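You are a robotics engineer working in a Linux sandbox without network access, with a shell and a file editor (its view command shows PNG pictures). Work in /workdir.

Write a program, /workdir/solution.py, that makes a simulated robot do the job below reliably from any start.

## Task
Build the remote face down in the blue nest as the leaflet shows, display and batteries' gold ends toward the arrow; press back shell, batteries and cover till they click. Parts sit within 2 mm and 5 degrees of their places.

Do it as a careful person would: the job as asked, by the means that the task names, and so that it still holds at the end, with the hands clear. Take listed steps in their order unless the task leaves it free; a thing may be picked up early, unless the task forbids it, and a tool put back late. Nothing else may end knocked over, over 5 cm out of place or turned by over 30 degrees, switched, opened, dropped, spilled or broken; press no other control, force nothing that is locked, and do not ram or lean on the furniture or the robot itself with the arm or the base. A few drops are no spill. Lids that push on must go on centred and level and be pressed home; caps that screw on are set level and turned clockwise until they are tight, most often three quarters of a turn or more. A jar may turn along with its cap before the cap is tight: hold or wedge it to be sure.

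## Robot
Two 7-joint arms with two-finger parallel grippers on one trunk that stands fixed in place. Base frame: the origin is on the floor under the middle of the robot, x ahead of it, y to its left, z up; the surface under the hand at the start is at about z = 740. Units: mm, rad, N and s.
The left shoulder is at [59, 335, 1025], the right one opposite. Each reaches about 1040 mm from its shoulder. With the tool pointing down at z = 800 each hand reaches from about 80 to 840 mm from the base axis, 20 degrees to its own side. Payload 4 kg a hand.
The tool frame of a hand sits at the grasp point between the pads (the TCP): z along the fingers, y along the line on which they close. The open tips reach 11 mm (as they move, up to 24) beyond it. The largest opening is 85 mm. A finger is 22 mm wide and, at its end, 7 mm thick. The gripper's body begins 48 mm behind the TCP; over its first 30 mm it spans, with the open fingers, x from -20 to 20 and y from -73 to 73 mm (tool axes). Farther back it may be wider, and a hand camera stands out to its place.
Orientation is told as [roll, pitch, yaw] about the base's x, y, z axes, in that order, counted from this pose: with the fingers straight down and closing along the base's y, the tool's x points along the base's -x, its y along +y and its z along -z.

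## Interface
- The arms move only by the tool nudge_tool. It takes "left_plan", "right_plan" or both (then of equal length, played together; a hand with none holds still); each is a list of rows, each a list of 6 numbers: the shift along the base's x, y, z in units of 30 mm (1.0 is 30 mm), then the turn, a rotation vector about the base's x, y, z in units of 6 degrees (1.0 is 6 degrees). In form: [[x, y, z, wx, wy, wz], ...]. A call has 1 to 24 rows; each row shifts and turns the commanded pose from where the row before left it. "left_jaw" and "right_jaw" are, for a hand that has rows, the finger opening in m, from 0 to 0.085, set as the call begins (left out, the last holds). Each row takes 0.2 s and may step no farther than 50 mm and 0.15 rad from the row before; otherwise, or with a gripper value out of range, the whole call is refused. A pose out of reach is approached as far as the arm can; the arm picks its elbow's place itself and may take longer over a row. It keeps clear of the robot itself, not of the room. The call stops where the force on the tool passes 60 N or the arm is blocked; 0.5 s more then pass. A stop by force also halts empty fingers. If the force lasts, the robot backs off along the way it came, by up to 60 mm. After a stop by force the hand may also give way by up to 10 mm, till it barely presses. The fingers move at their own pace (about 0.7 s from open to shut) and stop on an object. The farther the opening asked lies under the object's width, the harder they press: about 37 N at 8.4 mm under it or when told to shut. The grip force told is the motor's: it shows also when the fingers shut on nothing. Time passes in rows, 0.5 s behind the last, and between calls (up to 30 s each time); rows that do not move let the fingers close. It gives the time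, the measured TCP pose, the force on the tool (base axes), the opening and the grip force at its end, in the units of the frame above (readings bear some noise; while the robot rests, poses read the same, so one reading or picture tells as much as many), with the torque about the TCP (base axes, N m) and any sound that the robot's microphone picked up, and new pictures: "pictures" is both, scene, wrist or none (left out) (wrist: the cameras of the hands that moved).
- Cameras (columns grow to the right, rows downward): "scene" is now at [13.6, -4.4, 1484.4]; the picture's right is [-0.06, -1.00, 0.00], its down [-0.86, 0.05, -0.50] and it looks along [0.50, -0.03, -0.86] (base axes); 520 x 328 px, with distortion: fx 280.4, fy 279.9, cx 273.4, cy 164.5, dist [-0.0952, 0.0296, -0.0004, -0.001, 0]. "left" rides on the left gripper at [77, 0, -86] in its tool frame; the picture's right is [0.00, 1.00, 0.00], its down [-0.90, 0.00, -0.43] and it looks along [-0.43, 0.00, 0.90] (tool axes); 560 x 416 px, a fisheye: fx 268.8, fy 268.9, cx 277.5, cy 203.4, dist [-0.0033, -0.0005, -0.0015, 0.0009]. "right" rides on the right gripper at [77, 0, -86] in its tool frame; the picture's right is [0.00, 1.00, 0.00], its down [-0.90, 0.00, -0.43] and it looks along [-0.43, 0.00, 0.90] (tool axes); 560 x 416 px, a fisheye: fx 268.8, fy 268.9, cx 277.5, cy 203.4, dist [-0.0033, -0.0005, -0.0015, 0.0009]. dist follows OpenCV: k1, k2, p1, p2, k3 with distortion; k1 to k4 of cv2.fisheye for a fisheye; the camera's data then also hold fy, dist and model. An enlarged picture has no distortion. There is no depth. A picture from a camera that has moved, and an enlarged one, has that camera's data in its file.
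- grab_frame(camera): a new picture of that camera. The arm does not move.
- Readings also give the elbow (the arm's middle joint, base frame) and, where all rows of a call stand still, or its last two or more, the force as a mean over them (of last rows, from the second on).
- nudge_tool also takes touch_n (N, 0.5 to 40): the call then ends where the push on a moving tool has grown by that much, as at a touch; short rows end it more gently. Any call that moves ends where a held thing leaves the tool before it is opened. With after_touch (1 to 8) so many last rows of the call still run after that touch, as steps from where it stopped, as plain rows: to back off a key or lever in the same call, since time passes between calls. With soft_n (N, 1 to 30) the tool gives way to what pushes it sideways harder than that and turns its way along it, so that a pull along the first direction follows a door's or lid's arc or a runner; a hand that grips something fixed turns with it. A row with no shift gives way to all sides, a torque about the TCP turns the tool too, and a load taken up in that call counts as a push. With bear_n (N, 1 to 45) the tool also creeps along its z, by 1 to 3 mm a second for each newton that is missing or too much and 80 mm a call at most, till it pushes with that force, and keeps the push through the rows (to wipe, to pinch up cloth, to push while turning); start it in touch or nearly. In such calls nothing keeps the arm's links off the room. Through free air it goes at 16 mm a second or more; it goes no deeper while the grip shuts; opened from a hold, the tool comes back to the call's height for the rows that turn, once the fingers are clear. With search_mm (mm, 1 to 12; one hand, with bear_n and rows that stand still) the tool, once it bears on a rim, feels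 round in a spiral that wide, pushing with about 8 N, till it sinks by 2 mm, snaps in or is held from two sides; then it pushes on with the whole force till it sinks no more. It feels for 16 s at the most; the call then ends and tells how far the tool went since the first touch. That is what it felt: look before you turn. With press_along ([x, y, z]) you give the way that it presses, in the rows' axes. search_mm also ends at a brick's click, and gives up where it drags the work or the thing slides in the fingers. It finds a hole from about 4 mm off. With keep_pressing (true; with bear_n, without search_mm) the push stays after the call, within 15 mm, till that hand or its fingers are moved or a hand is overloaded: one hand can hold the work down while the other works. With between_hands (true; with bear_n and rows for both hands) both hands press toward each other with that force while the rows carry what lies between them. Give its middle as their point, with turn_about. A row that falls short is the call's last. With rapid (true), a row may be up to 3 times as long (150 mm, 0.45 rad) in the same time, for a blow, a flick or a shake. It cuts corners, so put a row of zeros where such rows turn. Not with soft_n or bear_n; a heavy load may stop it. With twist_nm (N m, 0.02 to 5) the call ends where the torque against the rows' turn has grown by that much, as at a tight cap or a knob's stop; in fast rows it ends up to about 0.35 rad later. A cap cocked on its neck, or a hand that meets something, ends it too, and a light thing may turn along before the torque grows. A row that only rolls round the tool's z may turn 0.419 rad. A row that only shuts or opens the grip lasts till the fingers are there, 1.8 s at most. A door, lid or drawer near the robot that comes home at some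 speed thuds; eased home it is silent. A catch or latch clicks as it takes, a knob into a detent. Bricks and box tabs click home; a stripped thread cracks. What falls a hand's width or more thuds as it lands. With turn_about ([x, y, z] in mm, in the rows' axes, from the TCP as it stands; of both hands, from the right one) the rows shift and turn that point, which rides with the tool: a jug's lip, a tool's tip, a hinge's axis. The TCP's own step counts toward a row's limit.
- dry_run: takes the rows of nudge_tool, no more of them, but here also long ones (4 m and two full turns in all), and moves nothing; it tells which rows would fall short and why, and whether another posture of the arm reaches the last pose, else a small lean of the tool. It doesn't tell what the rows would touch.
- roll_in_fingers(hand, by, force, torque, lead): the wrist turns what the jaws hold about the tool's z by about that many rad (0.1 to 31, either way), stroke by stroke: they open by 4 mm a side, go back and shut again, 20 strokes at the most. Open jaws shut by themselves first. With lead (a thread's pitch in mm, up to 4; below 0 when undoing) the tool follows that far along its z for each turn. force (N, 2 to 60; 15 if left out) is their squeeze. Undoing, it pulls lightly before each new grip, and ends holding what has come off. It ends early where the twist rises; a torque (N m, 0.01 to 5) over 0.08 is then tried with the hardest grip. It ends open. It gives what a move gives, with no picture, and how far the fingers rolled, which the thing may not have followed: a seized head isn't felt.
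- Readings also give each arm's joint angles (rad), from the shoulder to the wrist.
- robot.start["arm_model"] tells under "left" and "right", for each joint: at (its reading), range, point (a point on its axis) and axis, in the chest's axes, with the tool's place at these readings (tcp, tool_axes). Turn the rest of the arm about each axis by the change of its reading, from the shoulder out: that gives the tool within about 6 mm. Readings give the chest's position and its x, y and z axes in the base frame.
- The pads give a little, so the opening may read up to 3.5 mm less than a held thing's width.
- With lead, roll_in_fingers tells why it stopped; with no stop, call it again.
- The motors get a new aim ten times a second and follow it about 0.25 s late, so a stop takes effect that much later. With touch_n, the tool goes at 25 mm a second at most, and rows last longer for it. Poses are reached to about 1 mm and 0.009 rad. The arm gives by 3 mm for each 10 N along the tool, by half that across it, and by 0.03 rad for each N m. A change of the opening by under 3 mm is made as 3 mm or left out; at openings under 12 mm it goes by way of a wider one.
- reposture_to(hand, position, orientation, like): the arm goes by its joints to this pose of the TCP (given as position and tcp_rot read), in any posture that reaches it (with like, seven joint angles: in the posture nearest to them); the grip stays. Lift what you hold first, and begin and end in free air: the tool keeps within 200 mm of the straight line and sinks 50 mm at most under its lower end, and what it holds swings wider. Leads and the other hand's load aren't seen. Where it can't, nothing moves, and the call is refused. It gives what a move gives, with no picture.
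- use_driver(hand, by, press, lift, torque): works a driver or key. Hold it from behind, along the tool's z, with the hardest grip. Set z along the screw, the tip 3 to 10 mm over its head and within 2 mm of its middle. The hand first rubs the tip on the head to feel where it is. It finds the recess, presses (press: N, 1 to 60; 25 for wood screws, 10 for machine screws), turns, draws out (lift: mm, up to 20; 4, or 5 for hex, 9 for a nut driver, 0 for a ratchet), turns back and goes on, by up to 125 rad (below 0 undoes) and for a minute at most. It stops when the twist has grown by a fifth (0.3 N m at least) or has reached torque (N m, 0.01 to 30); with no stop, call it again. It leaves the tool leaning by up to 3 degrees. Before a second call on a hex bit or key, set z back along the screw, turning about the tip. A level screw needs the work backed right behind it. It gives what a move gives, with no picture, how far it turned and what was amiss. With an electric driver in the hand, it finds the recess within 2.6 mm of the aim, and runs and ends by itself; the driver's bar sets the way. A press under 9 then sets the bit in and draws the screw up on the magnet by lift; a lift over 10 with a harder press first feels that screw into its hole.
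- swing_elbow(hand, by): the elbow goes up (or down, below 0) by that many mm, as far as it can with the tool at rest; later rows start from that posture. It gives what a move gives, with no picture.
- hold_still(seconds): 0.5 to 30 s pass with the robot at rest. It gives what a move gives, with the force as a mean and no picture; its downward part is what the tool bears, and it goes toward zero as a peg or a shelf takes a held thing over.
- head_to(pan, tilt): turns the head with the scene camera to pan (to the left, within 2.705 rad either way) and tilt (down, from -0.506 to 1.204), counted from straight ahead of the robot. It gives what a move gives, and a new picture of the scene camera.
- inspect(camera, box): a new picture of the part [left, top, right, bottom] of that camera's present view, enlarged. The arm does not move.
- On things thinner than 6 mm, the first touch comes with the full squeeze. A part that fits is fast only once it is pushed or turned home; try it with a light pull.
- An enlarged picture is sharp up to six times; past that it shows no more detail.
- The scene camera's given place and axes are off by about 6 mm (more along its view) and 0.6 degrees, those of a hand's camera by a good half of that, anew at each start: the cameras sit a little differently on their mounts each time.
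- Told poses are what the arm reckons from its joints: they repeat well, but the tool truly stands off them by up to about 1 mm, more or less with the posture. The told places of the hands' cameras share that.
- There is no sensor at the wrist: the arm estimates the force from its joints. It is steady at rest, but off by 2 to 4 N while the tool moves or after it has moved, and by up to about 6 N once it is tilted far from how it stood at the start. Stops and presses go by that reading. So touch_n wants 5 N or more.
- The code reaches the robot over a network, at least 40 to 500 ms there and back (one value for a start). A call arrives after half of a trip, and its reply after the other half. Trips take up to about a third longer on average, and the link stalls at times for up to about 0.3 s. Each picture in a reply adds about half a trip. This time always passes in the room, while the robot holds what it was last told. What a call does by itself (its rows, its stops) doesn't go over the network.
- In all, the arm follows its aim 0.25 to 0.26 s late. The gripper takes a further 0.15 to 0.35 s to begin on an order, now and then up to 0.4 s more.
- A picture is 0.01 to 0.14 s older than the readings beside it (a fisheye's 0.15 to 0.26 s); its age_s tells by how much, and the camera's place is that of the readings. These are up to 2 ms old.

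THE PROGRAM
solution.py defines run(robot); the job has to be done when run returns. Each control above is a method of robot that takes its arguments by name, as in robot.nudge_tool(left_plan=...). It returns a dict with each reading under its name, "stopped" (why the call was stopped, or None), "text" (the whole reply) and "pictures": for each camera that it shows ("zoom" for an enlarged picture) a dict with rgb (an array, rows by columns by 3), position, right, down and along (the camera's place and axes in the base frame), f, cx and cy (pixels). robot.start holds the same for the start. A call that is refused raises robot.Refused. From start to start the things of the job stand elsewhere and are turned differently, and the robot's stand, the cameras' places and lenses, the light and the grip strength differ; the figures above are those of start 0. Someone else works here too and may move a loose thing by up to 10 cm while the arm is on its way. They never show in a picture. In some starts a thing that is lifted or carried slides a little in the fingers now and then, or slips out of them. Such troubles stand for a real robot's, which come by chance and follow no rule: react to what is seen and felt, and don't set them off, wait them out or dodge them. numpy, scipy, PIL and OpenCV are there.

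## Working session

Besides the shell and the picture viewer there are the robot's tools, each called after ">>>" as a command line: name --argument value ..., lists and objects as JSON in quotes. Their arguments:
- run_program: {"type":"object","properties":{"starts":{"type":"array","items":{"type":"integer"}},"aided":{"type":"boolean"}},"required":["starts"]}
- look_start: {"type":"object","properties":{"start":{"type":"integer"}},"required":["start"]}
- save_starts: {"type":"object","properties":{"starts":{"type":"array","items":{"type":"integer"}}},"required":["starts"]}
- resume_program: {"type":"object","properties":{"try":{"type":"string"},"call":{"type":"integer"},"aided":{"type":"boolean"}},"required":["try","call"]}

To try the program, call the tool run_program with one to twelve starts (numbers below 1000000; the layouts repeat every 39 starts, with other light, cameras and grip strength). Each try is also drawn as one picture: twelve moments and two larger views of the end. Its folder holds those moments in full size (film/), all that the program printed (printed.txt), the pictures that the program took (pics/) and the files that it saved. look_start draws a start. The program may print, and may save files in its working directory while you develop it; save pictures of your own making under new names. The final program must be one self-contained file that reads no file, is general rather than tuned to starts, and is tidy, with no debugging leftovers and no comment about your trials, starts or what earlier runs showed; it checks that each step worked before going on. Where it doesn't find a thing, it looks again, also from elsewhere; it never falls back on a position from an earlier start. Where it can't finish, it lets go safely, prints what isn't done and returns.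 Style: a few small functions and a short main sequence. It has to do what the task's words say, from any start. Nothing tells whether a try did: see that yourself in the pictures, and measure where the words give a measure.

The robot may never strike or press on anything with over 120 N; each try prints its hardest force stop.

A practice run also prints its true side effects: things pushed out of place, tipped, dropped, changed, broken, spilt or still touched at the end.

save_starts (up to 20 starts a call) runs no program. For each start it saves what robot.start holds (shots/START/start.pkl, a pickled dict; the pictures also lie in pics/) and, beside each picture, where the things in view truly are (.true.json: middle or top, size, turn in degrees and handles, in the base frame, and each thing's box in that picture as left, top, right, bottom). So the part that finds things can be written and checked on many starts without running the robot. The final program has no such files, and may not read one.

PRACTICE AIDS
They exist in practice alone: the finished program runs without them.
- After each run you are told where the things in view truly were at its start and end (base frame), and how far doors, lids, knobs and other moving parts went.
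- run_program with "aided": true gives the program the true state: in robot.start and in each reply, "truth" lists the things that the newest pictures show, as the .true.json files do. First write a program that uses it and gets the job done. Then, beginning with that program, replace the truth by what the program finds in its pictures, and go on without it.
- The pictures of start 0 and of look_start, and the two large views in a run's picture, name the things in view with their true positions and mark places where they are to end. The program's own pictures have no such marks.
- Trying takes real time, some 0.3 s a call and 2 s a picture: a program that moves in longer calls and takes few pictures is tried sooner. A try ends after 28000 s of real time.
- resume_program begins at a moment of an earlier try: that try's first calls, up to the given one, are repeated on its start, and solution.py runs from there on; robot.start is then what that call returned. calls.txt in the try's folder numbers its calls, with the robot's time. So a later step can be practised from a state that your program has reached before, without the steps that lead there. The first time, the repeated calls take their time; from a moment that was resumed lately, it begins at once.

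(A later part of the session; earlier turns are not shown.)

```bash
cd /workdir && wc -l src/*.py && cat src/1_shapes.py src/2_vision.py
```

```text
  228 src/1_shapes.py
  263 src/2_vision.py
  110 src/3_arm.py
  273 src/4_bench.py
  327 src/5_task.py
   84 src/9_debug.py
 1285 total
"""Builds the remote control in the blue nest, in the order of the leaflet.

Lengths are in mm, angles in degrees, poses are 4 x 4 matrices in the base frame. A part's frame has x toward the
end that goes to the arrow, z up and its origin in the middle of its underside. A hand's frame sits at the TCP, with
z up along the gripper, y along the closing line and the camera toward -x.
"""
from dataclasses import dataclass, field, replace
from functools import cached_property
from itertools import product

import cv2
import numpy as np
from numpy.linalg import inv, norm
from scipy.spatial.transform import Rotation

TABLE = 740.0
LEAFLET_SLOPE = 0.51    # it leans back by that much for each mm of its height

# ---------------------------------------------------------------- poses


def pose(x=0.0, y=0.0, z=0.0, yaw=0.0, pitch=0.0, roll=0.0):
    T = np.eye(4)
    T[:3, :3] = Rotation.from_euler('xyz', [roll, pitch, yaw], degrees=True).as_matrix()
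    T[:3, 3] = x, y, z
    return T


def six(T):
    """The arguments of pose() that give T."""
    return np.r_[T[:3, 3], Rotation.from_matrix(T[:3, :3]).as_euler('xyz', degrees=True)[::-1]]


def carried(T, points):
    return np.asarray(points, float) @ T[:3, :3].T + T[:3, 3]


def raised(T, by):
    return pose(z=by) @ T


def tilt(T):
    return np.degrees(np.arccos(np.clip(T[2, 2], -1, 1)))


def tip(opening):
    """How far the fingertips reach below the TCP."""
    return 57.5 * np.cos(np.arcsin((opening - 11) / 115)) - 33.0


# ---------------------------------------------------------------- the parts, as seen from above
# An edge sample is x, y, lower z, upper z, the outward normal's x and y, and how the inside differs from the outside.
ANY, LIGHT, DARK, RED, GREEN, GOLD = range(6)
CONTRASTS = np.array([(0, 0, 0), (1, 1, 1), (-1, -1, -1), (3, -3, 0), (-3, 3, 0), (1.5, 1.5, -3)]) / 3


def line(a, b, low, high, shade, step=3.0):
    a, b = np.array(a, float), np.array(b, float)
    count = max(1, round(norm(b - a) / step))
    dx, dy = (b - a) / norm(b - a)
    return [(*(a + (b - a) * (i + 0.5) / count), low, high, dy, -dx, shade) for i in range(count)]


def rect(x0, x1, y0, y1, low, high, shade, corner=0.7, step=3.0):
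    (x0, x1), (y0, y1) = sorted((x0, x1)), sorted((y0, y1))
    cx, cy = min(corner, (x1 - x0) / 4), min(corner, (y1 - y0) / 4)
    sides = (((x0 + cx, y0), (x1 - cx, y0)), ((x1, y0 + cy), (x1, y1 - cy)),
             ((x1 - cx, y1), (x0 + cx, y1)), ((x0, y1 - cy), (x0, y0 + cy)))
    return [s for a, b in sides if norm(np.subtract(a, b)) > 1.5 for s in line(a, b, low, high, shade, step)]


def disc(x, y, radius, low, high, shade, count=8):
    turns = np.arange(count) * 2 * np.pi / count
    return [(x + radius * c, y + radius * s, low, high, c, s, shade) for c, s in zip(np.cos(turns), np.sin(turns))]


def hole(samples):
    return [(x, y, low, high, -nx, -ny, shade) for x, y, low, high, nx, ny, shade in samples]


def spots(xs, ys, z):
    return [(x, y, z) for x, y in product(xs, ys)]


def nest_edges():
    found = rect(-94.6, 94.6, -44.7, 44.7, -12, -2.7, ANY, 3, 4)
    for a, b, c in (((87.3, -8.5), (94, 0), (87.3, 8.5)), ((11.8, -43.2), (41, -37), (11.8, -30.8))):
        found += line(a, b, -2, -2, GOLD, 2) + line(b, c, -2, -2, GOLD, 2) + line(c, a, -2, -2, GOLD, 2)
    return found


def front_edges():
    found = rect(-76.55, 76.55, -25.3, 25.3, 0, 4.6, LIGHT, 6, 4)
    keys = [(26.83, 64.15, -15.2, 15.2), (5.03, 18.11, -6.54, 6.54)]
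    for side in (1, -1):
        keys += [(5.03, 18.11, 10.87 * side, 19.46 * side), (-8.3, -1.5, 1.2 * side, 16.75 * side)]
    keys += [(x - 3.2, x + 3.2, y - 5.47, y + 5.47) for x in (-18.39, -29.19, -39.99) for y in (-12.76, 0, 12.76)]
    return found + [s for key in keys for s in hole(rect(*key, 2, 2, LIGHT, 1, 4))]


def keypad_edges():
    rows = [(24.7, (-15.18, 0, 15.18)), (8.2, (-9, 9))] + [(x, (-12.78, 0, 12.78)) for x in (-5.3, -16.1, -26.9)]
    dots = [s for x, ys in rows for y in ys for s in disc(x, y, 1.93, 6, 6, DARK)]
    return dots + rect(-33.3, 33.7, -21.25, 21.25, 4, 6, ANY, 4)


def board_edges():
    found = rect(-69.5, 65.45, -21.45, 21.45, 0, 1.2, ANY, 1) + rect(23.54, 35.66, -6.06, 6.06, 1.2, 2.7, ANY, 1, 2)
    found += disc(4.56, 0, 4, 1.2, 12.1, ANY)
    for side in (1, -1):
        found += rect(-56.7, -49.6, 9 * side, 15 * side, 1.3, 1.3, ANY, 0.7, 2)
        found += hole(disc(-62.4, 12.9 * side, 1.95, 0, 1.2, ANY))
    return found


def back_edges():
    found = [(x, y, 0, 16.2 if x > -10 else 10.4, *rest) for x, y, _, _, *rest in
             rect(-76.5, 76.5, -25.3, 25.3, 0, 0, LIGHT, 6, 4)]
    for side in (1, -1):
        found += hole(rect(-68.66, -23.28, 6.28 * side, 17.66 * side, 10.6, 10.6, LIGHT, 3, 4))
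    found += rect(-63.45, -62.15, -4.16, 4.16, 10.6, 10.6, DARK, 0.5, 2)
    found += rect(-29.99, -28.69, -4.16, 4.16, 10.6, 10.6, DARK, 0.5, 2)
    found += rect(-33.5, -25.18, -0.65, 0.65, 10.6, 10.6, DARK, 0.5, 2)
    return found + rect(12.1, 48, -16, 16, 16.8, 16.8, ANY, 1, 4)


def window_edges(half, height, bevel):
    found = []
    for side in (1, -1):
        found += line((half * side, -8 * side), (half * side, 8 * side), 0, height, RED, 1.5)
        found += line(((half - 1) * side, 9 * side), ((1 - half) * side, 9 * side), bevel, height - bevel, RED, half / 8)
    return found


def battery_edges():
    found = []
    for a, b, shade in ((-20, -8, GREEN), (7, 11, GREEN), (13.5, 20.5, GOLD)):
        found += line((a, -5.25), (b, -5.25), 0, 0, shade, 1.2) + line((b, 5.25), (a, 5.25), 0, 0, shade, 1.2)
    for turn in np.radians(np.linspace(-45, 45, 7)):
        y, z = 5.25 * np.sin(turn), 5.25 * np.cos(turn)
        found += [(12.3, y, z, z, -1, 0, GOLD), (21.6, y, -z, z, 1, 0, GOLD), (-22.0, y, -z, z, -1, 0, ANY)]
    return found


def both_sides(*boxes):
    return [box for x0, x1, y0, y1, top in boxes for box in ((x0, x1, y0, y1, top), (x0, x1, -y1, -y0, top))]


def across(width, xs, y=0.0, yaws=(0, 180)):
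    return [(x, y, yaw, width) for x, yaw in product(xs, yaws)]


@dataclass(eq=False)
class Shape:
    """size: half length, half width, height. colours: points on it by the colour that they have.
    grips: x, y, yaw and width. hold: from the best to the highest level of the fingertips in a grip.
    boxes: its bulk, each from x to x, from y to y and up to a top.
    sway and bob: how far from level, and from the height at which it is thought to be, it is likely to lie.
    twin: it looks and fits the same after half a turn. rolls: it is a cylinder about x, with its origin on the axis."""
    size: tuple
    edges: list
    colours: dict = field(default_factory=dict)
    grips: list = ()
    hold: tuple = (0, 0)
    boxes: list = ()
    sway: float = 10.0
    bob: float = 5.0
    twin: bool = False
    rolls: bool = False

    def __post_init__(self):
        length, width, height = self.size
        self.edges = np.array(self.edges, float)
        self.boxes = np.array(self.boxes or [(-length, length, -width, width, height)], float)
        self.underside = np.array(spots(*(np.linspace(-half, half, 3 + int(half / 2)) for half in (length, width)),
                                        -height if self.rolls else 0))


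NEST = Shape(
    (94.6, 44.7, 4), nest_edges(),
    {'blue': spots(range(-80, 81, 20), (-30, 0, 30), -2), 'gold': [(90, 0, -2), (17, -37, -2), (24, -37, -2)]},
    boxes=both_sides((-94.6, 94.6, 0, 44.7, -2), (-73, 73, 21.6, 25.2, 0), (78, 85.6, 10.7, 19.2, 4),
                     (-85.6, -78, 10.7, 19.2, 4), (49, 66.8, 26.8, 34.4, 4), (-66.8, -49, 26.8, 34.4, 4)))
FRONT = Shape(
    (76.55, 25.3, 4.6), front_edges(), {'white': spots((-70, -62, -54, 22, 70), (-17, 0, 17), 2) + spots((35, 55), (-20, 20), 2)},
    across(50.6, (0, -12, 12, -24, 24, -36, 36, -55, 55)), (0.3, 1.1),
    both_sides((-76.5, 76.5, 0, 25.3, 2), (-76.5, 76.5, 23.6, 25.3, 4.6), (-76.5, -74.8, 0, 25.3, 4.6), (69, 76.5, 0, 25.3, 4.6),
               (44, 54, 21.7, 23.6, 8.4), (-61, -51, 21.7, 23.6, 8.4), (-66, -60.5, 10, 16, 8.4)))
RIM = Shape(FRONT.size, rect(-76.55, 76.55, -25.3, 25.3, 0, 4.6, LIGHT, 6, 2))
DISPLAY = Shape(
    (22, 19, 4.5), rect(-22, 22, -19, 19, 2, 4.5, ANY, 2) + rect(-13.95, 19.15, -16, 16, 4.5, 4.5, ANY, 1, 2)
    + rect(-21, -15.95, -15, 15, 4.5, 4.5, RED, 0.7, 2), {'orange': spots([-18.5], range(-12, 13, 4), 4.5)},
    across(38, (-14, -10, 0, 10)) + across(44, [0], 0, (90, -90)), (0.3, 1.3))
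KEYPAD = Shape(
    (33.5, 21.25, 6), keypad_edges(), {'grey': spots((-21.5, -10.7, 1.5, 16), (-16, -6, 6, 16), 6)},
    across(42.5, (0, -10, 10, -20, 20)) + [grip for y in (0, -10, 10) for grip in across(67, [0], y, (90, -90))], (0.7, 2.3))
WINDOW = Shape(
    (2, 9, 11), window_edges(2, 11, 0), {'red': spots([0], range(-6, 7, 3), 11)},
    across(18, [0]), (4, 6.5), sway=1.5, twin=True)
SET_WINDOW = replace(WINDOW, edges=rect(-1.9, 1.9, -8.9, 8.9, 11, 11, ANY, 1, 0.8), boxes=(), bob=0.3)
FALLEN_WINDOW = Shape(
    (5.5, 9, 4), window_edges(5.5, 4, 0.8), {'red': spots((-3, 3), (-6, 0, 6), 3)},
    [(2.5, 0, 0, 18), (-2.5, 0, 180, 18)], (0.2, 0.8), sway=1.5, twin=True)
WINDOWS = WINDOW, FALLEN_WINDOW, SET_WINDOW
BOARD = Shape(
    (69.5, 21.45, 1.2), board_edges(), {'green': spots((-42, -28, -14, 16, 44, 58), (-16, 8, 16), 1.2)},
    across(8, [4.56], 0, range(0, 360, 20)), (4.5, 7.5),
    [(-69.5, 69, -21.45, 21.45, 1.2), (0.5, 8.6, -4, 4, 12.1), (23.5, 35.7, -6, 6, 2.7)])
BACK = Shape(
    (76.5, 25.3, 16.8), back_edges(), {'white': spots((-3, 6, 55, 68), (-16, 0, 16), 16.8) + spots((-72, -55, -40, -18), [0], 10.6)},
    across(50.6, (6, -6, 18, -18, 30, -30)), (3, 6.5), [(-76.5, 76.5, -25.3, 25.3, 10.6), (-12.8, 76.5, -25.3, 25.3, 16.8)])
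BATTERY = Shape(
    (22.25, 5.25, 5.25), battery_edges(), {'gold': spots((15, 19), [0], 2), 'green': spots((-16, -4, 8), [0], 2)},
    across(10.5, (0, -6, 6, -12, 12)), (-3, -1.2), sway=2, rolls=True)
COVER = Shape(
    (31.3, 25.05, 6.2), rect(-31.3, 31.3, -25.05, 25.05, 0, 5.6, LIGHT, 6, 2),
    {'white': spots((-25, -8, 8, 25), (-19, 0, 19), 6.2), 'other': spots((-38, 38), (-15, 0, 15), 3) + spots((-20, 0, 20), (-32, 32), 3)},
    across(50.1, (0, -10, 10, -18, 18)) + [grip for y in (0, -12, 12) for grip in across(62.6, [0], y, (90, -90))], (0.5, 2.3),
    twin=True)

# What is fixed round the nest, in its frame: table, trays, screw tabs, battery cradles, rests, bin and walls.
FIXTURES = np.array(
    [*NEST.boxes, (-900, 900, -900, 900, -12)]
    + both_sides((-92.5, 92.5, 104, 329, -8), (-11, 11, 45, 67, -7), (-11, 11, 82, 104, -7), (-11, 11, 329, 351, -7))
    + [(-54, -42, y + side - 1.5, y + side + 1.5, 2.5) for y in (-215, -290) for side in (-7.5, 7.5)]
    + [(-65.5, 65.5, 111, 159, 0), (-80, -20, 197, 233, 0), (33, 67, 202, 228, 0), (-55, 55, 281, 307, 0),
       (24.5, 75.5, -240, -190, 0), (44, 56, -298.5, -285.5, 0), (155, 400, 380, 560, 125)]
    + both_sides((-900, 900, 590, 900, 900)))


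# ---------------------------------------------------------------- seeing


def soft(value, low, high):
    return np.clip((value - low) / (high - low), 0, 1)


def sample(image, pixels):
    return cv2.remap(image, pixels.astype(np.float32), None, cv2.INTER_LINEAR, borderMode=cv2.BORDER_REPLICATE)


class View:
    """An enlarged picture, with the camera that took it and, for a hand's camera, the arm."""

    def __init__(self, picture, arm=None):
        self.arm, self.rgb = arm, picture['rgb']
        self.focal, self.centre = picture['f'], np.array([picture['cx'], picture['cy']])
        self.told = camera_pose(picture)
        self.smooth = cv2.GaussianBlur(self.rgb.astype(np.float32) + 8, (0, 0), 1.0)
        self.light = np.log(self.smooth)
        self.clear = np.pad(np.ones(np.subtract(self.rgb.shape[:2], 10), np.uint8), 5)
        if arm:
            self.hand, self.opening = arm.pose, arm.opening

    @property
    def camera(self):
        return self.told @ self.arm.camera_error if self.arm else self.told

    def pixels(self, points):
        seen = carried(inv(self.camera), points)
        return self.centre + self.focal * seen[..., :2] / np.maximum(seen[..., 2:], 1)

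    def shows(self, points):
        """Which points lie in the picture and not behind the gripper or a blanked thing."""
        column, row = np.moveaxis(self.pixels(points).clip(0, np.array(self.clear.shape[::-1]) - 1).astype(int), -1, 0)
        clear = self.clear[row, column] > 0
        if self.arm:
            eye = carried(inv(self.hand), self.camera[:3, 3])
            ray = carried(inv(self.hand), points) - eye
            for x in (-12, 12):
                share = (x - eye[0]) / np.maximum(ray[..., 0], 1e-3)
                gap, z = self.opening / 2 - abs(eye[1] + share * ray[..., 1]), eye[2] + share * ray[..., 2]
                clear &= (share > 1) | (z < -tip(self.opening) - 1) | (gap > np.where(z > 15, 8, 0.7)) & (z < 42)
        return clear

    def blank(self, shape, T):
        """Leaves out what lies behind a thing from now on."""
        length, width, height = np.add(shape.size, 1)
        corners = product((-length, length), (-width, width), (shape.underside[0, 2], height))
        cv2.fillConvexPoly(self.clear, cv2.convexHull(self.pixels(carried(T, list(corners))).astype(np.int32)), 0)

    @cached_property
    def tints(self):
        """Red and blue against green, and lightness, all counted from the table's."""
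        red, green, blue = np.moveaxis(self.light, 2, 0)
        tints = np.dstack([red - green, blue - green, (red + green + blue) / 3])
        table = tints[(abs(tints[..., 0] + 0.18) < 0.1) & (abs(tints[..., 1] + 0.1) < 0.07)]
        return tints - (np.median(table, 0) if len(table) > 3000 else [-0.18, -0.1, np.median(tints[..., 2])])


def camera_pose(picture):
    left, _, right = np.linalg.svd(np.column_stack([picture['right'], picture['down'], picture['along']]))
    T = pose(*picture['position'])
    T[:3, :3] = left @ right
    return T


def colour_share(tints, colour):
    """From 0 to 1, how surely the tints are of that colour."""
    red, blue, light = np.moveaxis(tints, -1, 0)
    tests = {
        'other': lambda: 1 - tests['white'](),
        'white': lambda: soft(np.hypot(red - 0.15, blue - 0.1), 0.11, 0.06) * soft(light, -0.3, 0.1),
        'grey': lambda: soft(np.hypot(red - 0.09, blue - 0.16), 0.1, 0.05) * soft(light, -0.3, -0.05),
        'blue': lambda: soft(blue - red, 0.25, 0.45) * soft(blue, 0.2, 0.3),
        'green': lambda: soft(red + blue, -0.05, -0.25) * soft(red, 0.1, 0),
        'gold': lambda: soft(red - blue, 0.4, 0.7) * soft(2 * red + 1.6 * blue, 0.1, -0.1),
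        'orange': lambda: soft(red - blue, 0.3, 0.55) * soft(red, 0.3, 0.4) * soft(2 * red + 1.6 * blue, 0, 0.2),
        'red': lambda: soft(red, 0.3, 0.55) * soft(blue, -0.1, 0.05)}
    return tests[colour]().astype(np.float32)


def outline(shape, T, eye):
    """The edge samples as they stand out for an eye: points and tangents in the part's frame, and shades.
    Where a side shows as so thin a strip that its two edges cannot be told apart, they are left out."""
    eye = carried(inv(T), eye)
    roll = pose(roll=np.degrees(np.arctan2(-eye[1], eye[2])) if shape.rolls else 0)[:3, :3]
    eye = eye @ roll
    x, y, low, high, nx, ny, shade = shape.edges.T
    strip = (nx * (eye[0] - x) + ny * (eye[1] - y)) * (high - low) / eye[2]
    plain = (strip < 0.3) | (strip > 1.1) | (shade >= RED)
    points, tangents = np.c_[x, y, np.where(strip > 0, low, high)], np.c_[-ny, nx, 0 * nx]
    return points[plain] @ roll.T, tangents[plain] @ roll.T, shade[plain].astype(int)


def peak(curves, merit):
    """For each curve, the place and height of its summit of most merit; the height is 0 where it has none."""
    before, here, after = curves[:, :-2], curves[:, 1:-1], curves[:, 2:]
    merit = merit[:, 1:-1] * (here >= before) * (here >= after)
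    best = np.arange(len(curves)), merit.argmax(1)
    before, here, after = before[best], here[best], after[best]
    return best[1] + 1 + np.clip((before - after) / np.minimum(before - 2 * here + after, -1e-6) / 2, -0.5, 0.5), here * (merit[best] > 0)


def match(view, shape, T, reach):
    """Seeks each edge sample within reach of where T puts it. Gives the samples in view, the pixels at which they
    were found, their normals per mm and how clear they were."""
    points, tangents, shade = outline(shape, T, view.camera[:3, 3])
    shown = view.shows(carried(T, points))
    if shown.sum() < 3:
        return np.zeros((0, 3)), np.zeros((0, 2)), np.zeros((0, 2)), np.zeros(0)
    points, tangents, shade = points[shown], tangents[shown], shade[shown]
    pixels = view.pixels(carried(T, points))
    along = view.pixels(carried(T, points + tangents)) - pixels
    along /= norm(along, axis=1, keepdims=True)
    inward = np.c_[along[:, 1], -along[:, 0]]
    scale = view.focal / carried(inv(view.camera) @ T, points)[:, 2].clip(20)
    span = int(reach * np.median(scale)) + 4
    steps = np.arange(-span, span + 1)
    tracks = pixels[:, None] + inward[:, None] * steps[:, None]
    profile = sum(sample(view.smooth, tracks + aside * along[:, None]) for aside in (-1.5, 0, 1.5)) / 3
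    slope = np.gradient(np.log(profile), axis=1)
    strength = np.where(shade[:, None] == ANY, norm(slope, axis=2) / 1.5, (slope * CONTRASTS[shade, None]).sum(2))
    rough, height = peak(strength, np.sqrt(strength.clip(0, 0.15)) * np.exp(-(steps / span) ** 2))
    steep = norm(np.gradient(profile, axis=1), axis=2)
    near = (abs(steps + span - rough[:, None]) < 0.7 * scale[:, None] + 1) * steep
    fine, found = peak(steep, near)
    shift = np.where(found > 0, fine, rough) - span
    return points, pixels + inward * shift[:, None], inward / scale[:, None], soft(height, 0.008, 0.03)


def misses(view, T, matched):
    """By how many mm the samples miss the edges that were found."""
    points, pixels, normals, _ = matched
    return ((view.pixels(carried(T, points)) - pixels) * normals).sum(1)


def solve(errors, weights, start, doubt, slack):
    """Least squares that ignores errors far beyond slack, with a pull of the unknowns toward 0 within doubt."""
    x, doubt = np.array(start, float), np.array(doubt, float)
    now = errors(x)
    slopes = np.column_stack([(errors(x + step) - now) / 0.01 for step in np.eye(len(x)) * 0.01])
    for widen in (4, 2, 1, 1):
        trust = weights / (1 + (now / slack / widen) ** 2) / (slack + 0.25) ** 2
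        step = -np.linalg.solve((slopes.T * trust) @ slopes + np.diag(doubt ** -2.0), (slopes.T * trust) @ now + x / doubt ** 2)
        x, now = x + step, now + slopes @ step
    return x


def fit(views, shape, guess, reaches=(3, 2, 1.2, 0.7, 0.5), doubt=(5, 5, 5, 5, 5, 5)):
    """The pose that lays the shape's edges on those in the views, and the share of them that then agree."""
    x = np.zeros(6)
    for reach in reaches:
        matches = [match(view, shape, guess @ pose(*x), reach) for view in views]

        def errors(x):
            T = guess @ pose(*x)
            return np.concatenate([misses(view, T, matched) for view, matched in zip(views, matches)])
        weights = np.concatenate([matched[3] for matched in matches])
        x = solve(errors, weights, x, doubt, reach / 3)
    agree = weights * soft(abs(errors(x)), 0.7, 0.35)
    return guess @ pose(*x), agree.sum() / max(len(agree), len(shape.edges) / 2)


def calibrate(arm, views, nest):
    """Finds how the hand's camera sits on its mount from several views of the nest. Gives the nest's pose."""
    x, seen = np.zeros(9), [fit([view], NEST, nest, (10, 6, 3, 1.5, 0.8), (9, 9, 5, 5, 1, 1))[0] for view in views]

    def errors(x):
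        arm.camera_error = pose(*x[:6])
        return np.concatenate([misses(view, nest @ pose(x[6], x[7], 0, x[8]), matched) for view, matched in zip(views, matches)])
    for reach in (0.8, 1.5, 0.8, 0.5):
        matches = [match(view, NEST, T, reach) for view, T in zip(views, seen)]
        x = solve(errors, np.concatenate([matched[3] for matched in matches]), x, (4, 4, 4, 0.5, 0.5, 0.5, 20, 20, 9), reach)
        errors(x)
        seen = [nest @ pose(x[6], x[7], 0, x[8])] * len(views)
    return seen[0]


def colour_score(views, shape, T):
    """How well the colours at T are those of the shape."""
    scores = []
    for colour, points in shape.colours.items():
        points = carried(T, points)
        shares = [colour_share(sample(view.tints, view.pixels(points)[None])[0], colour)[view.shows(points)] for view in views]
        scores.append(max(share.sum() / len(points) for share in shares))
    return np.prod(scores)


class Plan:
    """A view redrawn from straight above at 1 mm a pixel, with how strongly edges run in each of 16 directions."""
    HALF, LEVEL = 330, TABLE + 11

    def __init__(self, view, allowed):
        self.view = view
        ray = view.camera[:3, :3] @ [*(np.array(view.rgb.shape[1::-1]) / 2 - view.centre) / view.focal, 1]
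        self.corner = (view.camera[:3, 3] + ray * (self.LEVEL - view.camera[2, 3]) / ray[2])[:2] - self.HALF
        cells = np.moveaxis(np.mgrid[:2 * self.HALF, :2 * self.HALF], 0, 2)
        points = np.dstack([cells + self.corner, np.full(cells.shape[:2], self.LEVEL)])
        pixels, self.shown = view.pixels(points), view.shows(points)
        self.allowed = self.shown & allowed(view.camera[:3, 3], points)
        self.tints = sample(view.tints, pixels)
        light = sample(view.light, pixels)
        slope = np.stack([cv2.Sobel(light, -1, 0, 1), cv2.Sobel(light, -1, 1, 0)], -1) / 8
        steepest = np.take_along_axis(slope, norm(slope, axis=3).argmax(2)[..., None, None], 2)[:, :, 0]
        self.edges = np.stack([self.directions(slope.mean(2), False), self.directions(steepest, True)])

    def directions(self, slope, either_way):
        size = norm(slope, axis=2)
        clear, layers = soft(size, 0.015, 0.06) * self.shown, []
        for turn in np.arange(16) * np.pi / 8:
            facing = -(slope @ np.float32([np.cos(turn), np.sin(turn)])) / (size + 1e-6)
            layer = clear * soft(abs(facing) if either_way else facing, 0.8, 0.96)
            layers.append(cv2.GaussianBlur(cv2.dilate(layer, np.ones((3, 3))), (0, 0), 1.0))
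        return np.stack(layers)

    def search(self, shape, count=3):
        """The likeliest level poses of the shape, with their scores."""
        size = 2 * self.HALF
        shares = {colour: cv2.blur(colour_share(self.tints, colour) * self.allowed, (3, 3)) for colour in shape.colours}
        main, anchor = next(iter(shape.colours.items()))
        anchor = np.mean(anchor, 0)[:2]
        blot = max(3, int(np.ptp(shape.colours[main], axis=0).min(initial=99, where=[True, True, False])))
        cells = 2 * np.argwhere(cv2.blur(shares[main], (blot, blot))[::2, ::2] > 0.3)
        if not len(cells):
            return []
        cells = cells[::1 + len(cells) // 8000] @ [size, 1]
        edges = shape.edges[::1 + len(shape.edges) // 100]
        yaws = np.arange(0, 180 if shape.twin else 360, np.clip(250 / max(shape.size[:2]), 4, 10))
        scores = np.zeros((len(yaws), len(cells)))
        for score, yaw in zip(scores, yaws):
            turn = pose(yaw=yaw)[:2, :2]

            def taken(image, points, layers=0):
                offsets = np.round((points[:, :2] - anchor) @ turn.T).astype(int) @ [size, 1] + layers * size * size
                return image.ravel().take(cells[:, None] + offsets, mode='clip').mean(1)
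            facing = np.degrees(np.arctan2(edges[:, 5], edges[:, 4])) + yaw + 180 * (edges[:, 6] == DARK)
            score += taken(self.edges, edges, np.round(facing / 22.5).astype(int) % 16 + 16 * ~np.isin(edges[:, 6], (LIGHT, DARK)))
            score += sum(taken(shares[c], np.array(p)) for c, p in shape.colours.items()) / len(shares) / 2
        found = []
        for _ in range(count):
            i, j = np.unravel_index(scores.argmax(), scores.shape)
            at = pose(*(self.corner + divmod(cells[j], size)), self.LEVEL - shape.edges[:, 3].mean(), yaws[i])
            found.append((scores[i, j], at @ pose(*-anchor)))
            near = np.hypot(cells // size - cells[j] // size, cells % size - cells[j] % size) < 12
            scores[np.ix_(abs((yaws - yaws[i] + 180) % 360 - 180) < 30, near)] = 0
        return found


def candidates(plans, shape):
    """Poses at which the plans' views may show the shape, with their scores, the best first."""
    views, found = [plan.view for plan in plans], []
    hits = sorted(((score, T, plan.view) for plan in plans for score, T in plan.search(shape)), key=lambda hit: -hit[0])
    for _, T, view in hits[:12]:
        ray = T[:3, 3] - view.camera[:3, 3]
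        near = [v for v in views if v.shows(carried(T, shape.edges[:, :3])).mean() > 0.5] or [view]
        guesses = [pose(*ray * (TABLE + height - T[2, 3]) / ray[2]) @ T for height in (1, 7, 13, 19)]
        T, agreement = max((fit(near, shape, guess, (4, 3, 2, 1.2, 0.7), (5, 5, 4, 8, shape.sway, shape.sway)) for guess in guesses), key=lambda f: f[1])
        if TABLE - 6 < T[2, 3] < TABLE + 42 and tilt(T) < 40:
            found.append((agreement * (0.3 + 0.7 * colour_score(near, shape, T)), T))
    return sorted(found, key=lambda f: -f[0])
```

```bash
cd /workdir && cat src/3_arm.py src/4_bench.py
```

```text
# ---------------------------------------------------------------- the arms

CRUISE = TABLE + 84     # of the TCP: what hangs from the fingers then clears all parts
MOUNT = pose(-77, 0, 86, 90, 0, 154.5)
BULK = np.array(spots((-20, 20), (-73, 0, 73), 48) + spots((-100, -55), (-28, 28), 68) + spots((-100, -55), (-28, 28), 105)
                + [point for z in (90, 150, 310) for point in spots((-42, 42), (-42, 42), z)], float)


class Setback(Exception):
    """A step did not work; it may after another look."""


class Hopeless(Exception):
    """The job cannot be finished."""


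def fingertips(width, opening):
    """Points on the ends of the fingers as they shut from an opening to a width; first one finger's, then the other's."""
    profile = [(-11, 14), (-11, 3), (-10, 0.8), (-8, 0), (-4, 0), (0, 0), (4, 0), (8, 0), (10, 0.8), (11, 3), (11, 14)]
    ys = np.linspace(width / 2 + 0.5, opening / 2 + 7, 4)
    return np.array([(x, side * y, z - tip(width)) for side in (1, -1) for y in ys for x, z in profile])


def sunk(points, T, boxes, margin=1.0):
    """How far the points would have to rise to clear the boxes of a thing at T; below 0 if they are clear."""
    x, y, z = carried(inv(T), points).T[:, :, None]
    x0, x1, y0, y1, top = boxes.T
    return np.where((x > x0 - margin) & (x < x1 + margin) & (y > y0 - margin) & (y < y1 + margin), top - z, -999).max()


def cruising(T):
    return raised(T, max(0.0, CRUISE - T[2, 3]))


class Arm:
    """One arm with its camera. aim is the pose that it was last told to take."""

    def __init__(self, robot, name):
        self.robot, self.name, self.side = robot, name, 1 if name == 'left' else -1
        self.shoulder = np.array([60.0, 330.0 * self.side, 1025.0])
        self.lens, self.camera_error = robot.start['pictures'][name], np.eye(4)
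        self.read(robot.start)
        self.aim = self.pose

    def read(self, reply):
        self.pose = pose(*reply[self.name + '_position'], *np.degrees(reply[self.name + '_tcp_rot'])[::-1])
        self.opening = reply[self.name + '_grip_width']
        return reply

    def wrist(self, T):
        return carried(T, [0, 0, 309.5]) - self.shoulder

    def twist(self, T):
        """The wrist's bearing from the shoulder, and the hand's turn from there within the last joint's range."""
        x, y, _ = self.wrist(T)
        bearing = np.degrees(np.arctan2(y, x))
        return bearing, (self.side * (six(T)[3] - bearing) + 18) % 360 - 18

    def reaches(self, T):
        return 300 < norm(self.wrist(T)) and norm(self.wrist(cruising(T))) < 724 and 10 < self.twist(T)[1] < 315

    def unwound(self, T):
        bearing, turn = self.twist(T)
        return np.r_[T[:3, 3], bearing + self.side * turn, six(T)[4:]]

    def unfold(self):
        """Takes a ready posture with the elbow up, from whatever posture the arm is in."""
        self.read(self.robot.reposture_to(hand=self.name, position=[400, 270 * self.side, 1020], orientation=[0, 0, 0.17 * self.side],
                                          like=[-0.2, 0.25, -0.6, 1.8, 0.15, 1.2, 2.5]))
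        self.aim = self.pose

    def rows(self, goals, step):
        rows = []
        for here, there in zip([self.aim, *goals], goals):
            start = self.unwound(here)
            way = self.unwound(there) - start
            count = int(np.ceil(max(norm(way[:3]) / step, abs(way[3:]).sum() / 7.5, 0.1)))
            poses = [pose(*start + np.round(way * i / count, 1)) for i in range(count + 1)]
            rows += [[*(b[:3, 3] - a[:3, 3]) / 30, *Rotation.from_matrix(b[:3, :3] @ a[:3, :3].T).as_rotvec(degrees=True) / 6]
                     for a, b in zip(poses, poses[1:])]
        return rows

    def move(self, *goals, opening=None, step=40.0, rest=0, **settings):
        """Goes through the goals in straight lines. Gives the last reply."""
        rows = self.rows(goals, step) + [[0.0] * 6] * rest
        if opening is not None:
            settings[self.name + '_jaw'] = float(np.clip(opening, 0, 85)) / 1000
        for first in range(0, len(rows), 24):
            reply = self.read(self.robot.nudge_tool(**{self.name + '_plan': rows[first:first + 24]}, **settings))
            if reply['stopped']:
                break
        aim = goals[-1] if goals else self.aim
        off = six(inv(aim) @ self.pose)
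        strayed = norm(off[:3]) > 4 or norm(off[3:]) > 2
        self.aim = self.pose if reply['stopped'] or strayed else aim @ pose(*off / 2)
        if 'touch_n' not in settings and 'bear_n' not in settings and (reply['stopped'] or norm(off[:3]) > 15):
            raise Setback(f'the {self.name} arm did not get through: {reply["stopped"]}')
        return reply

    def look(self, target, size):
        """An enlarged picture of a patch round the target."""
        x, y, z = carried(inv(self.pose @ MOUNT), target)
        aside = max(np.hypot(x, y), 1e-6)
        middle = np.array([self.lens['cx'], self.lens['cy']]) + self.lens['f'] * np.arctan2(aside, z) * np.array([x, y]) / aside
        half = np.clip(self.lens['f'] * np.arctan(size / 2 / np.hypot(aside, z)), 47, 165)
        middle = np.clip(middle, half, np.array(self.lens['rgb'].shape[1::-1]) - half)
        reply = self.robot.inspect(camera=self.name, box=[int(v) for v in (*middle - half, *middle + half)])
        return View(reply['pictures']['zoom'], self)


# ---------------------------------------------------------------- the bench


@dataclass(eq=False)
class Part:
    """seat: its place in the front shell's frame. proud: how much higher it rests until it is pressed home.
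    drop: how far above its seat the fingers may have to stop. pose: where it was last seen."""
    name: str
    shape: Shape
    seat: np.ndarray
    proud: float = 0.0
    drop: float = 0.0
    pose: np.ndarray = None
    done: bool = False
    clicked: bool = False
    failed: list = field(default_factory=list)


class Bench:
    """What is known of the room, and the ways of the arms through it."""

    def __init__(self, robot):
        self.robot, self.arms = robot, [Arm(robot, 'left'), Arm(robot, 'right')]
        self.nest = self.leaflet = self.shell = self.held = None
        self.parts = [
            Part('front shell', FRONT, pose()),
            Part('display', DISPLAY, pose(45.5, 0, 0.7), drop=4),
            Part('keypad', KEYPAD, pose(-13, 0, -0.9), drop=5),
            Part('infrared window', WINDOW, pose(72.3, 0, 2)),
            Part('circuit board', BOARD, pose(-1, 0, 5)),
            Part('back shell', BACK, pose(0, 0, 4.6), proud=2),
            Part('first battery', BATTERY, pose(-46, 12, 14), proud=5),
            Part('second battery', BATTERY, pose(-46, -12, 14), proud=5),
            Part('battery cover', COVER, pose(-45, 0, 15.2), proud=2)]

    def other(self, arm):
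        return self.arms[arm is self.arms[0]]

    def others(self, *parts):
        return [other for other in self.parts if other not in parts and other.pose is not None]

    def seats(self, part):
        return [self.shell @ part.seat @ pose(yaw=yaw) for yaw in ((0, 180) if part.shape.twin else (0,))]

    def clash(self, points, *parts):
        """How far the points would have to rise to clear all but those parts."""
        near = [other for other in self.others(*parts) if norm(points[:, :2] - other.pose[:2, 3], axis=1).min() < 85]
        return max([sunk(points, self.nest, FIXTURES)] + [sunk(points, other.pose, other.shape.boxes) for other in near])

    def intrusion(self, T):
        """How far a hand reaches into the leaflet; below 0 if it is clear."""
        x, y, z = carried(inv(self.leaflet) @ T, np.r_[BULK, spots((-11, 11), (-45, 45), -15)]).T
        return np.min([x - LEAFLET_SLOPE * z, 215 - abs(y), 265 - z], axis=0).max()

    def parking(self, arm):
        return pose(370, 280 * arm.side + self.nest[1, 3] / 2, 1020, 20 * arm.side)

    def strain(self, arm, T):
        """How awkward a pose is for an arm; infinite if it cannot take it."""
        bulk = carried(T, BULK)
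        other = self.parking(self.other(arm))[:2, 3] - [30, 0]
        if not arm.reaches(T) or norm(bulk[:, :2] - other, axis=1).min() < 150 or sunk(bulk, self.nest, FIXTURES, 5) > -8:
            return np.inf
        intrusion = self.intrusion(T)
        if intrusion > -10 or arm.side * T[1, 2] > 0.4:
            return np.inf
        stretch = max(0, norm(arm.wrist(T)) - 690)
        return (tilt(T) / 30) ** 2 + max(0, intrusion + 35) / 5 + stretch / 50 - arm.side * T[1, 3] / 1000

    def roomy(self, arm, T):
        """The nearest pose from which the hand can turn all the way round."""
        x, y, z = cruising(T)[:3, 3]
        out = np.array([min(x, self.nest[0, 3] - 40), np.clip(y, self.nest[1, 3] - 330, self.nest[1, 3] + 330)]) - arm.shoulder[:2]
        swing = 310 * np.sin(np.radians(tilt(T)))
        out *= np.clip(norm(out), min(320 + swing, 510), max(700 - swing, 510)) / norm(out)
        return pose(*(arm.shoulder[:2] + out), z, *six(T)[3:])

    def travel(self, arm, T, opening=None, alone=True):
        """Goes up, across and down to a pose, with the other arm out of the way."""
        if alone:
            self.park(self.other(arm))
        start, end = arm.unwound(cruising(arm.aim)), arm.unwound(cruising(T))
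        grazing = self.leaflet is not None and max(self.intrusion(pose(*way)) for way in np.linspace(start, end, 20)) > -10
        detour = [self.roomy(arm, arm.aim), self.roomy(arm, T)] if grazing or abs(end[3] - start[3]) > 25 else []
        arm.move(cruising(arm.aim), *detour, cruising(T), T, opening=opening, rest=2)

    def park(self, arm):
        if norm(arm.aim[:3, 3] - self.parking(arm)[:3, 3]) > 10:
            self.travel(arm, self.parking(arm), alone=False)


# ---------------------------------------------------------------- finding things


def plans_of(bench, views):
    """The views from above, for the part of the table that the leaflet does not hide."""
    def allowed(eye, points):
        eye, ends = (carried(inv(bench.leaflet), p) @ [[1, 0, 0], [0, 1, 0], [-LEAFLET_SLOPE, 0, 1]] for p in (eye, points))
        crossing = eye + (ends - eye) * eye[0] / np.minimum(eye[0] - ends[..., :1], -1)
        hidden = (ends[..., 0] > 0) & (abs(crossing[..., 1]) < 215) & (crossing[..., 2] < 275)
        return ~hidden & (abs(points[..., :2] - bench.nest[:2, 3]) < [390, 600]).all(-1)
    return [Plan(view, allowed) for view in views]


def spot_nest(bench):
    """A first idea of where the nest is, from the head."""
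    for pan in (0.0, 0.3, -0.3):
        bench.robot.head_to(pan=pan, tilt=0.87)
        view = View(bench.robot.inspect(camera='scene', box=[150, 44, 390, 284])['pictures']['zoom'])
        for score, T in Plan(view, lambda eye, points: points[..., 0] < 820).search(NEST, 1):
            if score > 0.4:
                bench.nest = pose(*T[:3, 3])
                return
    raise Setback('the nest was not found')


def overlook(bench, arm, point, turn=15):
    """A wide view from high above a point of the table."""
    out = point - arm.shoulder[:2]
    out *= np.clip(norm(out), 300, 580) / norm(out)
    camera = pose(*(out + arm.shoulder[:2]), TABLE + 350, np.degrees(np.arctan2(out[1], out[0])) + turn * arm.side)
    bench.travel(arm, camera @ pose(77, 0, -86), 85)
    return arm.look(carried(camera, [110, 0, -350]), 460)


def survey(bench, shift=0):
    return [overlook(bench, arm, bench.nest[:2, 3] + [x + shift, (y + shift) * arm.side])
            for arm in bench.arms for x, y in ((-190, 330), (-10, 330), (-10, 110), (-190, 110))]


def spot_leaflet(bench, views):
    """Finds the middle of the leaflet's foot, by the white within its outline."""
    feet = [bench.nest @ pose(x, y, -12, yaw) for x, y, yaw in product(range(80, 230, 7), range(-192, 193, 12), range(-21, 22, 3))]

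    def whiteness(inset):
        rim = spots([inset], range(-200, 201, 20), max(0, inset) / LEAFLET_SLOPE)
        rim += [(z * LEAFLET_SLOPE, (210 - inset) * side, z) for z in range(10, 135, 13) for side in (1, -1)]
        points = np.array([carried(foot, rim) for foot in feet])
        shown = [view.shows(points) for view in views]
        white = sum(sample(colour_share(view.tints, 'white'), view.pixels(points)) * mask for view, mask in zip(views, shown))
        return (white / np.maximum(sum(shown), 1)).mean(1)
    scores = whiteness(4) - whiteness(-7)
    if scores.max() < 0.25:
        raise Setback('the leaflet was not found')
    bench.leaflet = feet[scores.argmax()]


def viewpoint(bench, arm, target, turn, aside, distance=175):
    """A pose from which the hand's camera looks down at a point, leaning toward the shoulder as far as is needed."""
    out = target - arm.shoulder
    frame = pose(*target, np.degrees(np.arctan2(out[1], out[0])))
    hand = pose(yaw=turn * arm.side) @ pose(77 - 0.22 * distance, aside, distance - 86)
    return min((frame @ pose(pitch=-lean) @ hand for lean in range(0, 41, 4)), key=lambda T: bench.strain(arm, T))


def close_views(bench, target, size):
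    """Two views of a point from side by side, by the arm that has it easiest."""
    ways = [(arm, [viewpoint(bench, arm, target, turn, aside) for aside in (-42, 42)]) for arm in bench.arms for turn in (30, 180)]
    arm, poses = min(ways, key=lambda way: sum(bench.strain(way[0], T) for T in way[1])
                     + norm(way[0].unwound(way[1][0]) - way[0].unwound(way[0].aim)) / 400)
    views = []
    for T in poses if all(bench.strain(arm, T) < np.inf for T in poses) else ():
        bench.travel(arm, T, 85)
        views.append(arm.look(target, size))
    return views


def measure_nest(bench, plans):
    """Sets both hands' cameras right on the nest, and takes the nest's pose from them."""
    found = candidates(plans, NEST)
    if not found:
        raise Setback('the nest was not found')
    x, y, _, yaw, _, _ = six(found[0][1])
    bench.nest, seen = pose(x, y, TABLE + 12, yaw), []
    for arm in bench.arms:
        views = []
        for turn, aside, distance in ((30, 0, 260), (30, -30, 175), (120, 0, 175), (210, 30, 175), (295, 0, 175)):
            T = viewpoint(bench, arm, bench.nest[:3, 3], turn, aside, distance)
            if bench.strain(arm, T) < np.inf:
                bench.travel(arm, T, 85)
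                views.append(arm.look(bench.nest[:3, 3], 230))
        seen.append(calibrate(arm, views, bench.nest))
    bench.nest = bench.shell = seen[0] @ pose(*six(inv(seen[0]) @ seen[1]) / 2)


def leads(bench, part, plans):
    """Where the plans' views may show the part, the likeliest first: score, shape and pose."""
    found = []
    for shape in (WINDOW, FALLEN_WINDOW) if part.shape in WINDOWS else (part.shape,):
        for score, T in candidates(plans, shape):
            within = [other for other in bench.others(part) if sunk(T[None, :3, 3], other.pose, other.shape.boxes) > -999]
            taken = any(other.shape is shape for other in within)
            doubtful = bool(within) and shape is not DISPLAY
            if not taken and all(norm(T[:3, 3] - lead[2][:3, 3]) > 8 or lead[1] is not shape for lead in found):
                found.append((score / (1 + doubtful), shape, T))
    return sorted((lead for lead in found if lead[0] > 0.12), key=lambda lead: -lead[0])


def drift(bench, views):
    """What to apply to poses from these views so that the nest in them comes to lie on the known one."""
    return bench.nest @ inv(fit(views, NEST, bench.nest, (2, 1.2, 0.7, 0.5), (0.7, 0.7, 0.5, 0.2, 0.1, 0.1))[0])


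def examine(bench, part, guess):
    """Looks closely where the part should be. Tells whether it was there."""
    at_nest = norm(guess[:2, 3] - bench.nest[:2, 3]) < 85
    views = close_views(bench, (bench.nest if at_nest else guess)[:3, 3], 230 if at_nest else 2 * max(part.shape.size) + 70)
    if not views:
        return False

    def check(shape, T):
        T, agreement = max((fit(views, shape, T, (*wide, 1.2, 0.7, 0.5), (5, 5, shape.bob, 8, shape.sway, shape.sway))
                            for wide in ((), (4, 3, 2))), key=lambda found: found[1])
        return agreement * (0.6 + 0.4 * colour_score(views, shape, T)), shape, T
    best = check(part.shape, guess)
    if best[0] < 0.7:
        found = leads(bench, part, plans_of(bench, views))[:4]
        best = max([best] + [check(shape, T) for _, shape, T in found], key=lambda lead: lead[0])
    if best[0] < 0.42:
        return False
    _, part.shape, part.pose = best
    if at_nest:
        part.pose = drift(bench, views) @ part.pose
        follow_shell(bench, views)
    return True


def follow_shell(bench, views):
    """Updates where the front shell sits within the play of the nest."""
    front, back = (next(part for part in bench.parts if part.shape is shape) for shape in (FRONT, BACK))
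    if front.done:
        shape, seat = (BACK, back.seat) if back.done else (RIM, front.seat)
        shift = drift(bench, views)
        T, agreement = fit(views, shape, inv(shift) @ bench.shell @ seat, (1.5, 1, 0.7, 0.5), (1, 1, 0.2, 0.6, 0.05, 0.05))
        if agreement > 0.4:
            x, y, _, yaw, _, _ = six(shift @ T)
            bench.shell = pose(x, y, bench.nest[2, 3], yaw)


def locate(bench, part):
    """Finds the part: where it was last seen, else round there, else anywhere on the table."""
    last, part.pose = part.pose, None
    if last is not None and examine(bench, part, last):
        return
    for shift in (0, 60) if last is None else (None, 0, 60):
        if shift is None:
            arm = min(bench.arms, key=lambda arm: norm(arm.shoulder - last[:3, 3]))
            views = [overlook(bench, arm, last[:2, 3] + [-70, y]) for y in (-50, 50)]
        else:
            views = survey(bench, shift)
        for _, part.shape, T in leads(bench, part, plans_of(bench, views))[:3]:
            if examine(bench, part, T):
                return
    raise Setback(f'the {part.name} was not found')


def take_stock(bench):
    """Finds the nest and all parts."""
    for arm in bench.arms:
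        arm.unfold()
    spot_nest(bench)
    views = survey(bench)
    spot_leaflet(bench, views)
    measure_nest(bench, plans_of(bench, views))
    plans, unsure = plans_of(bench, views), []
    for part in sorted(bench.parts, key=lambda part: -part.shape.size[0]):
        score, part.shape, part.pose = (leads(bench, part, plans) or [(0, part.shape, None)])[0]
        if score < 0.3:
            unsure.append(part)
    for part in unsure:
        locate(bench, part)
```

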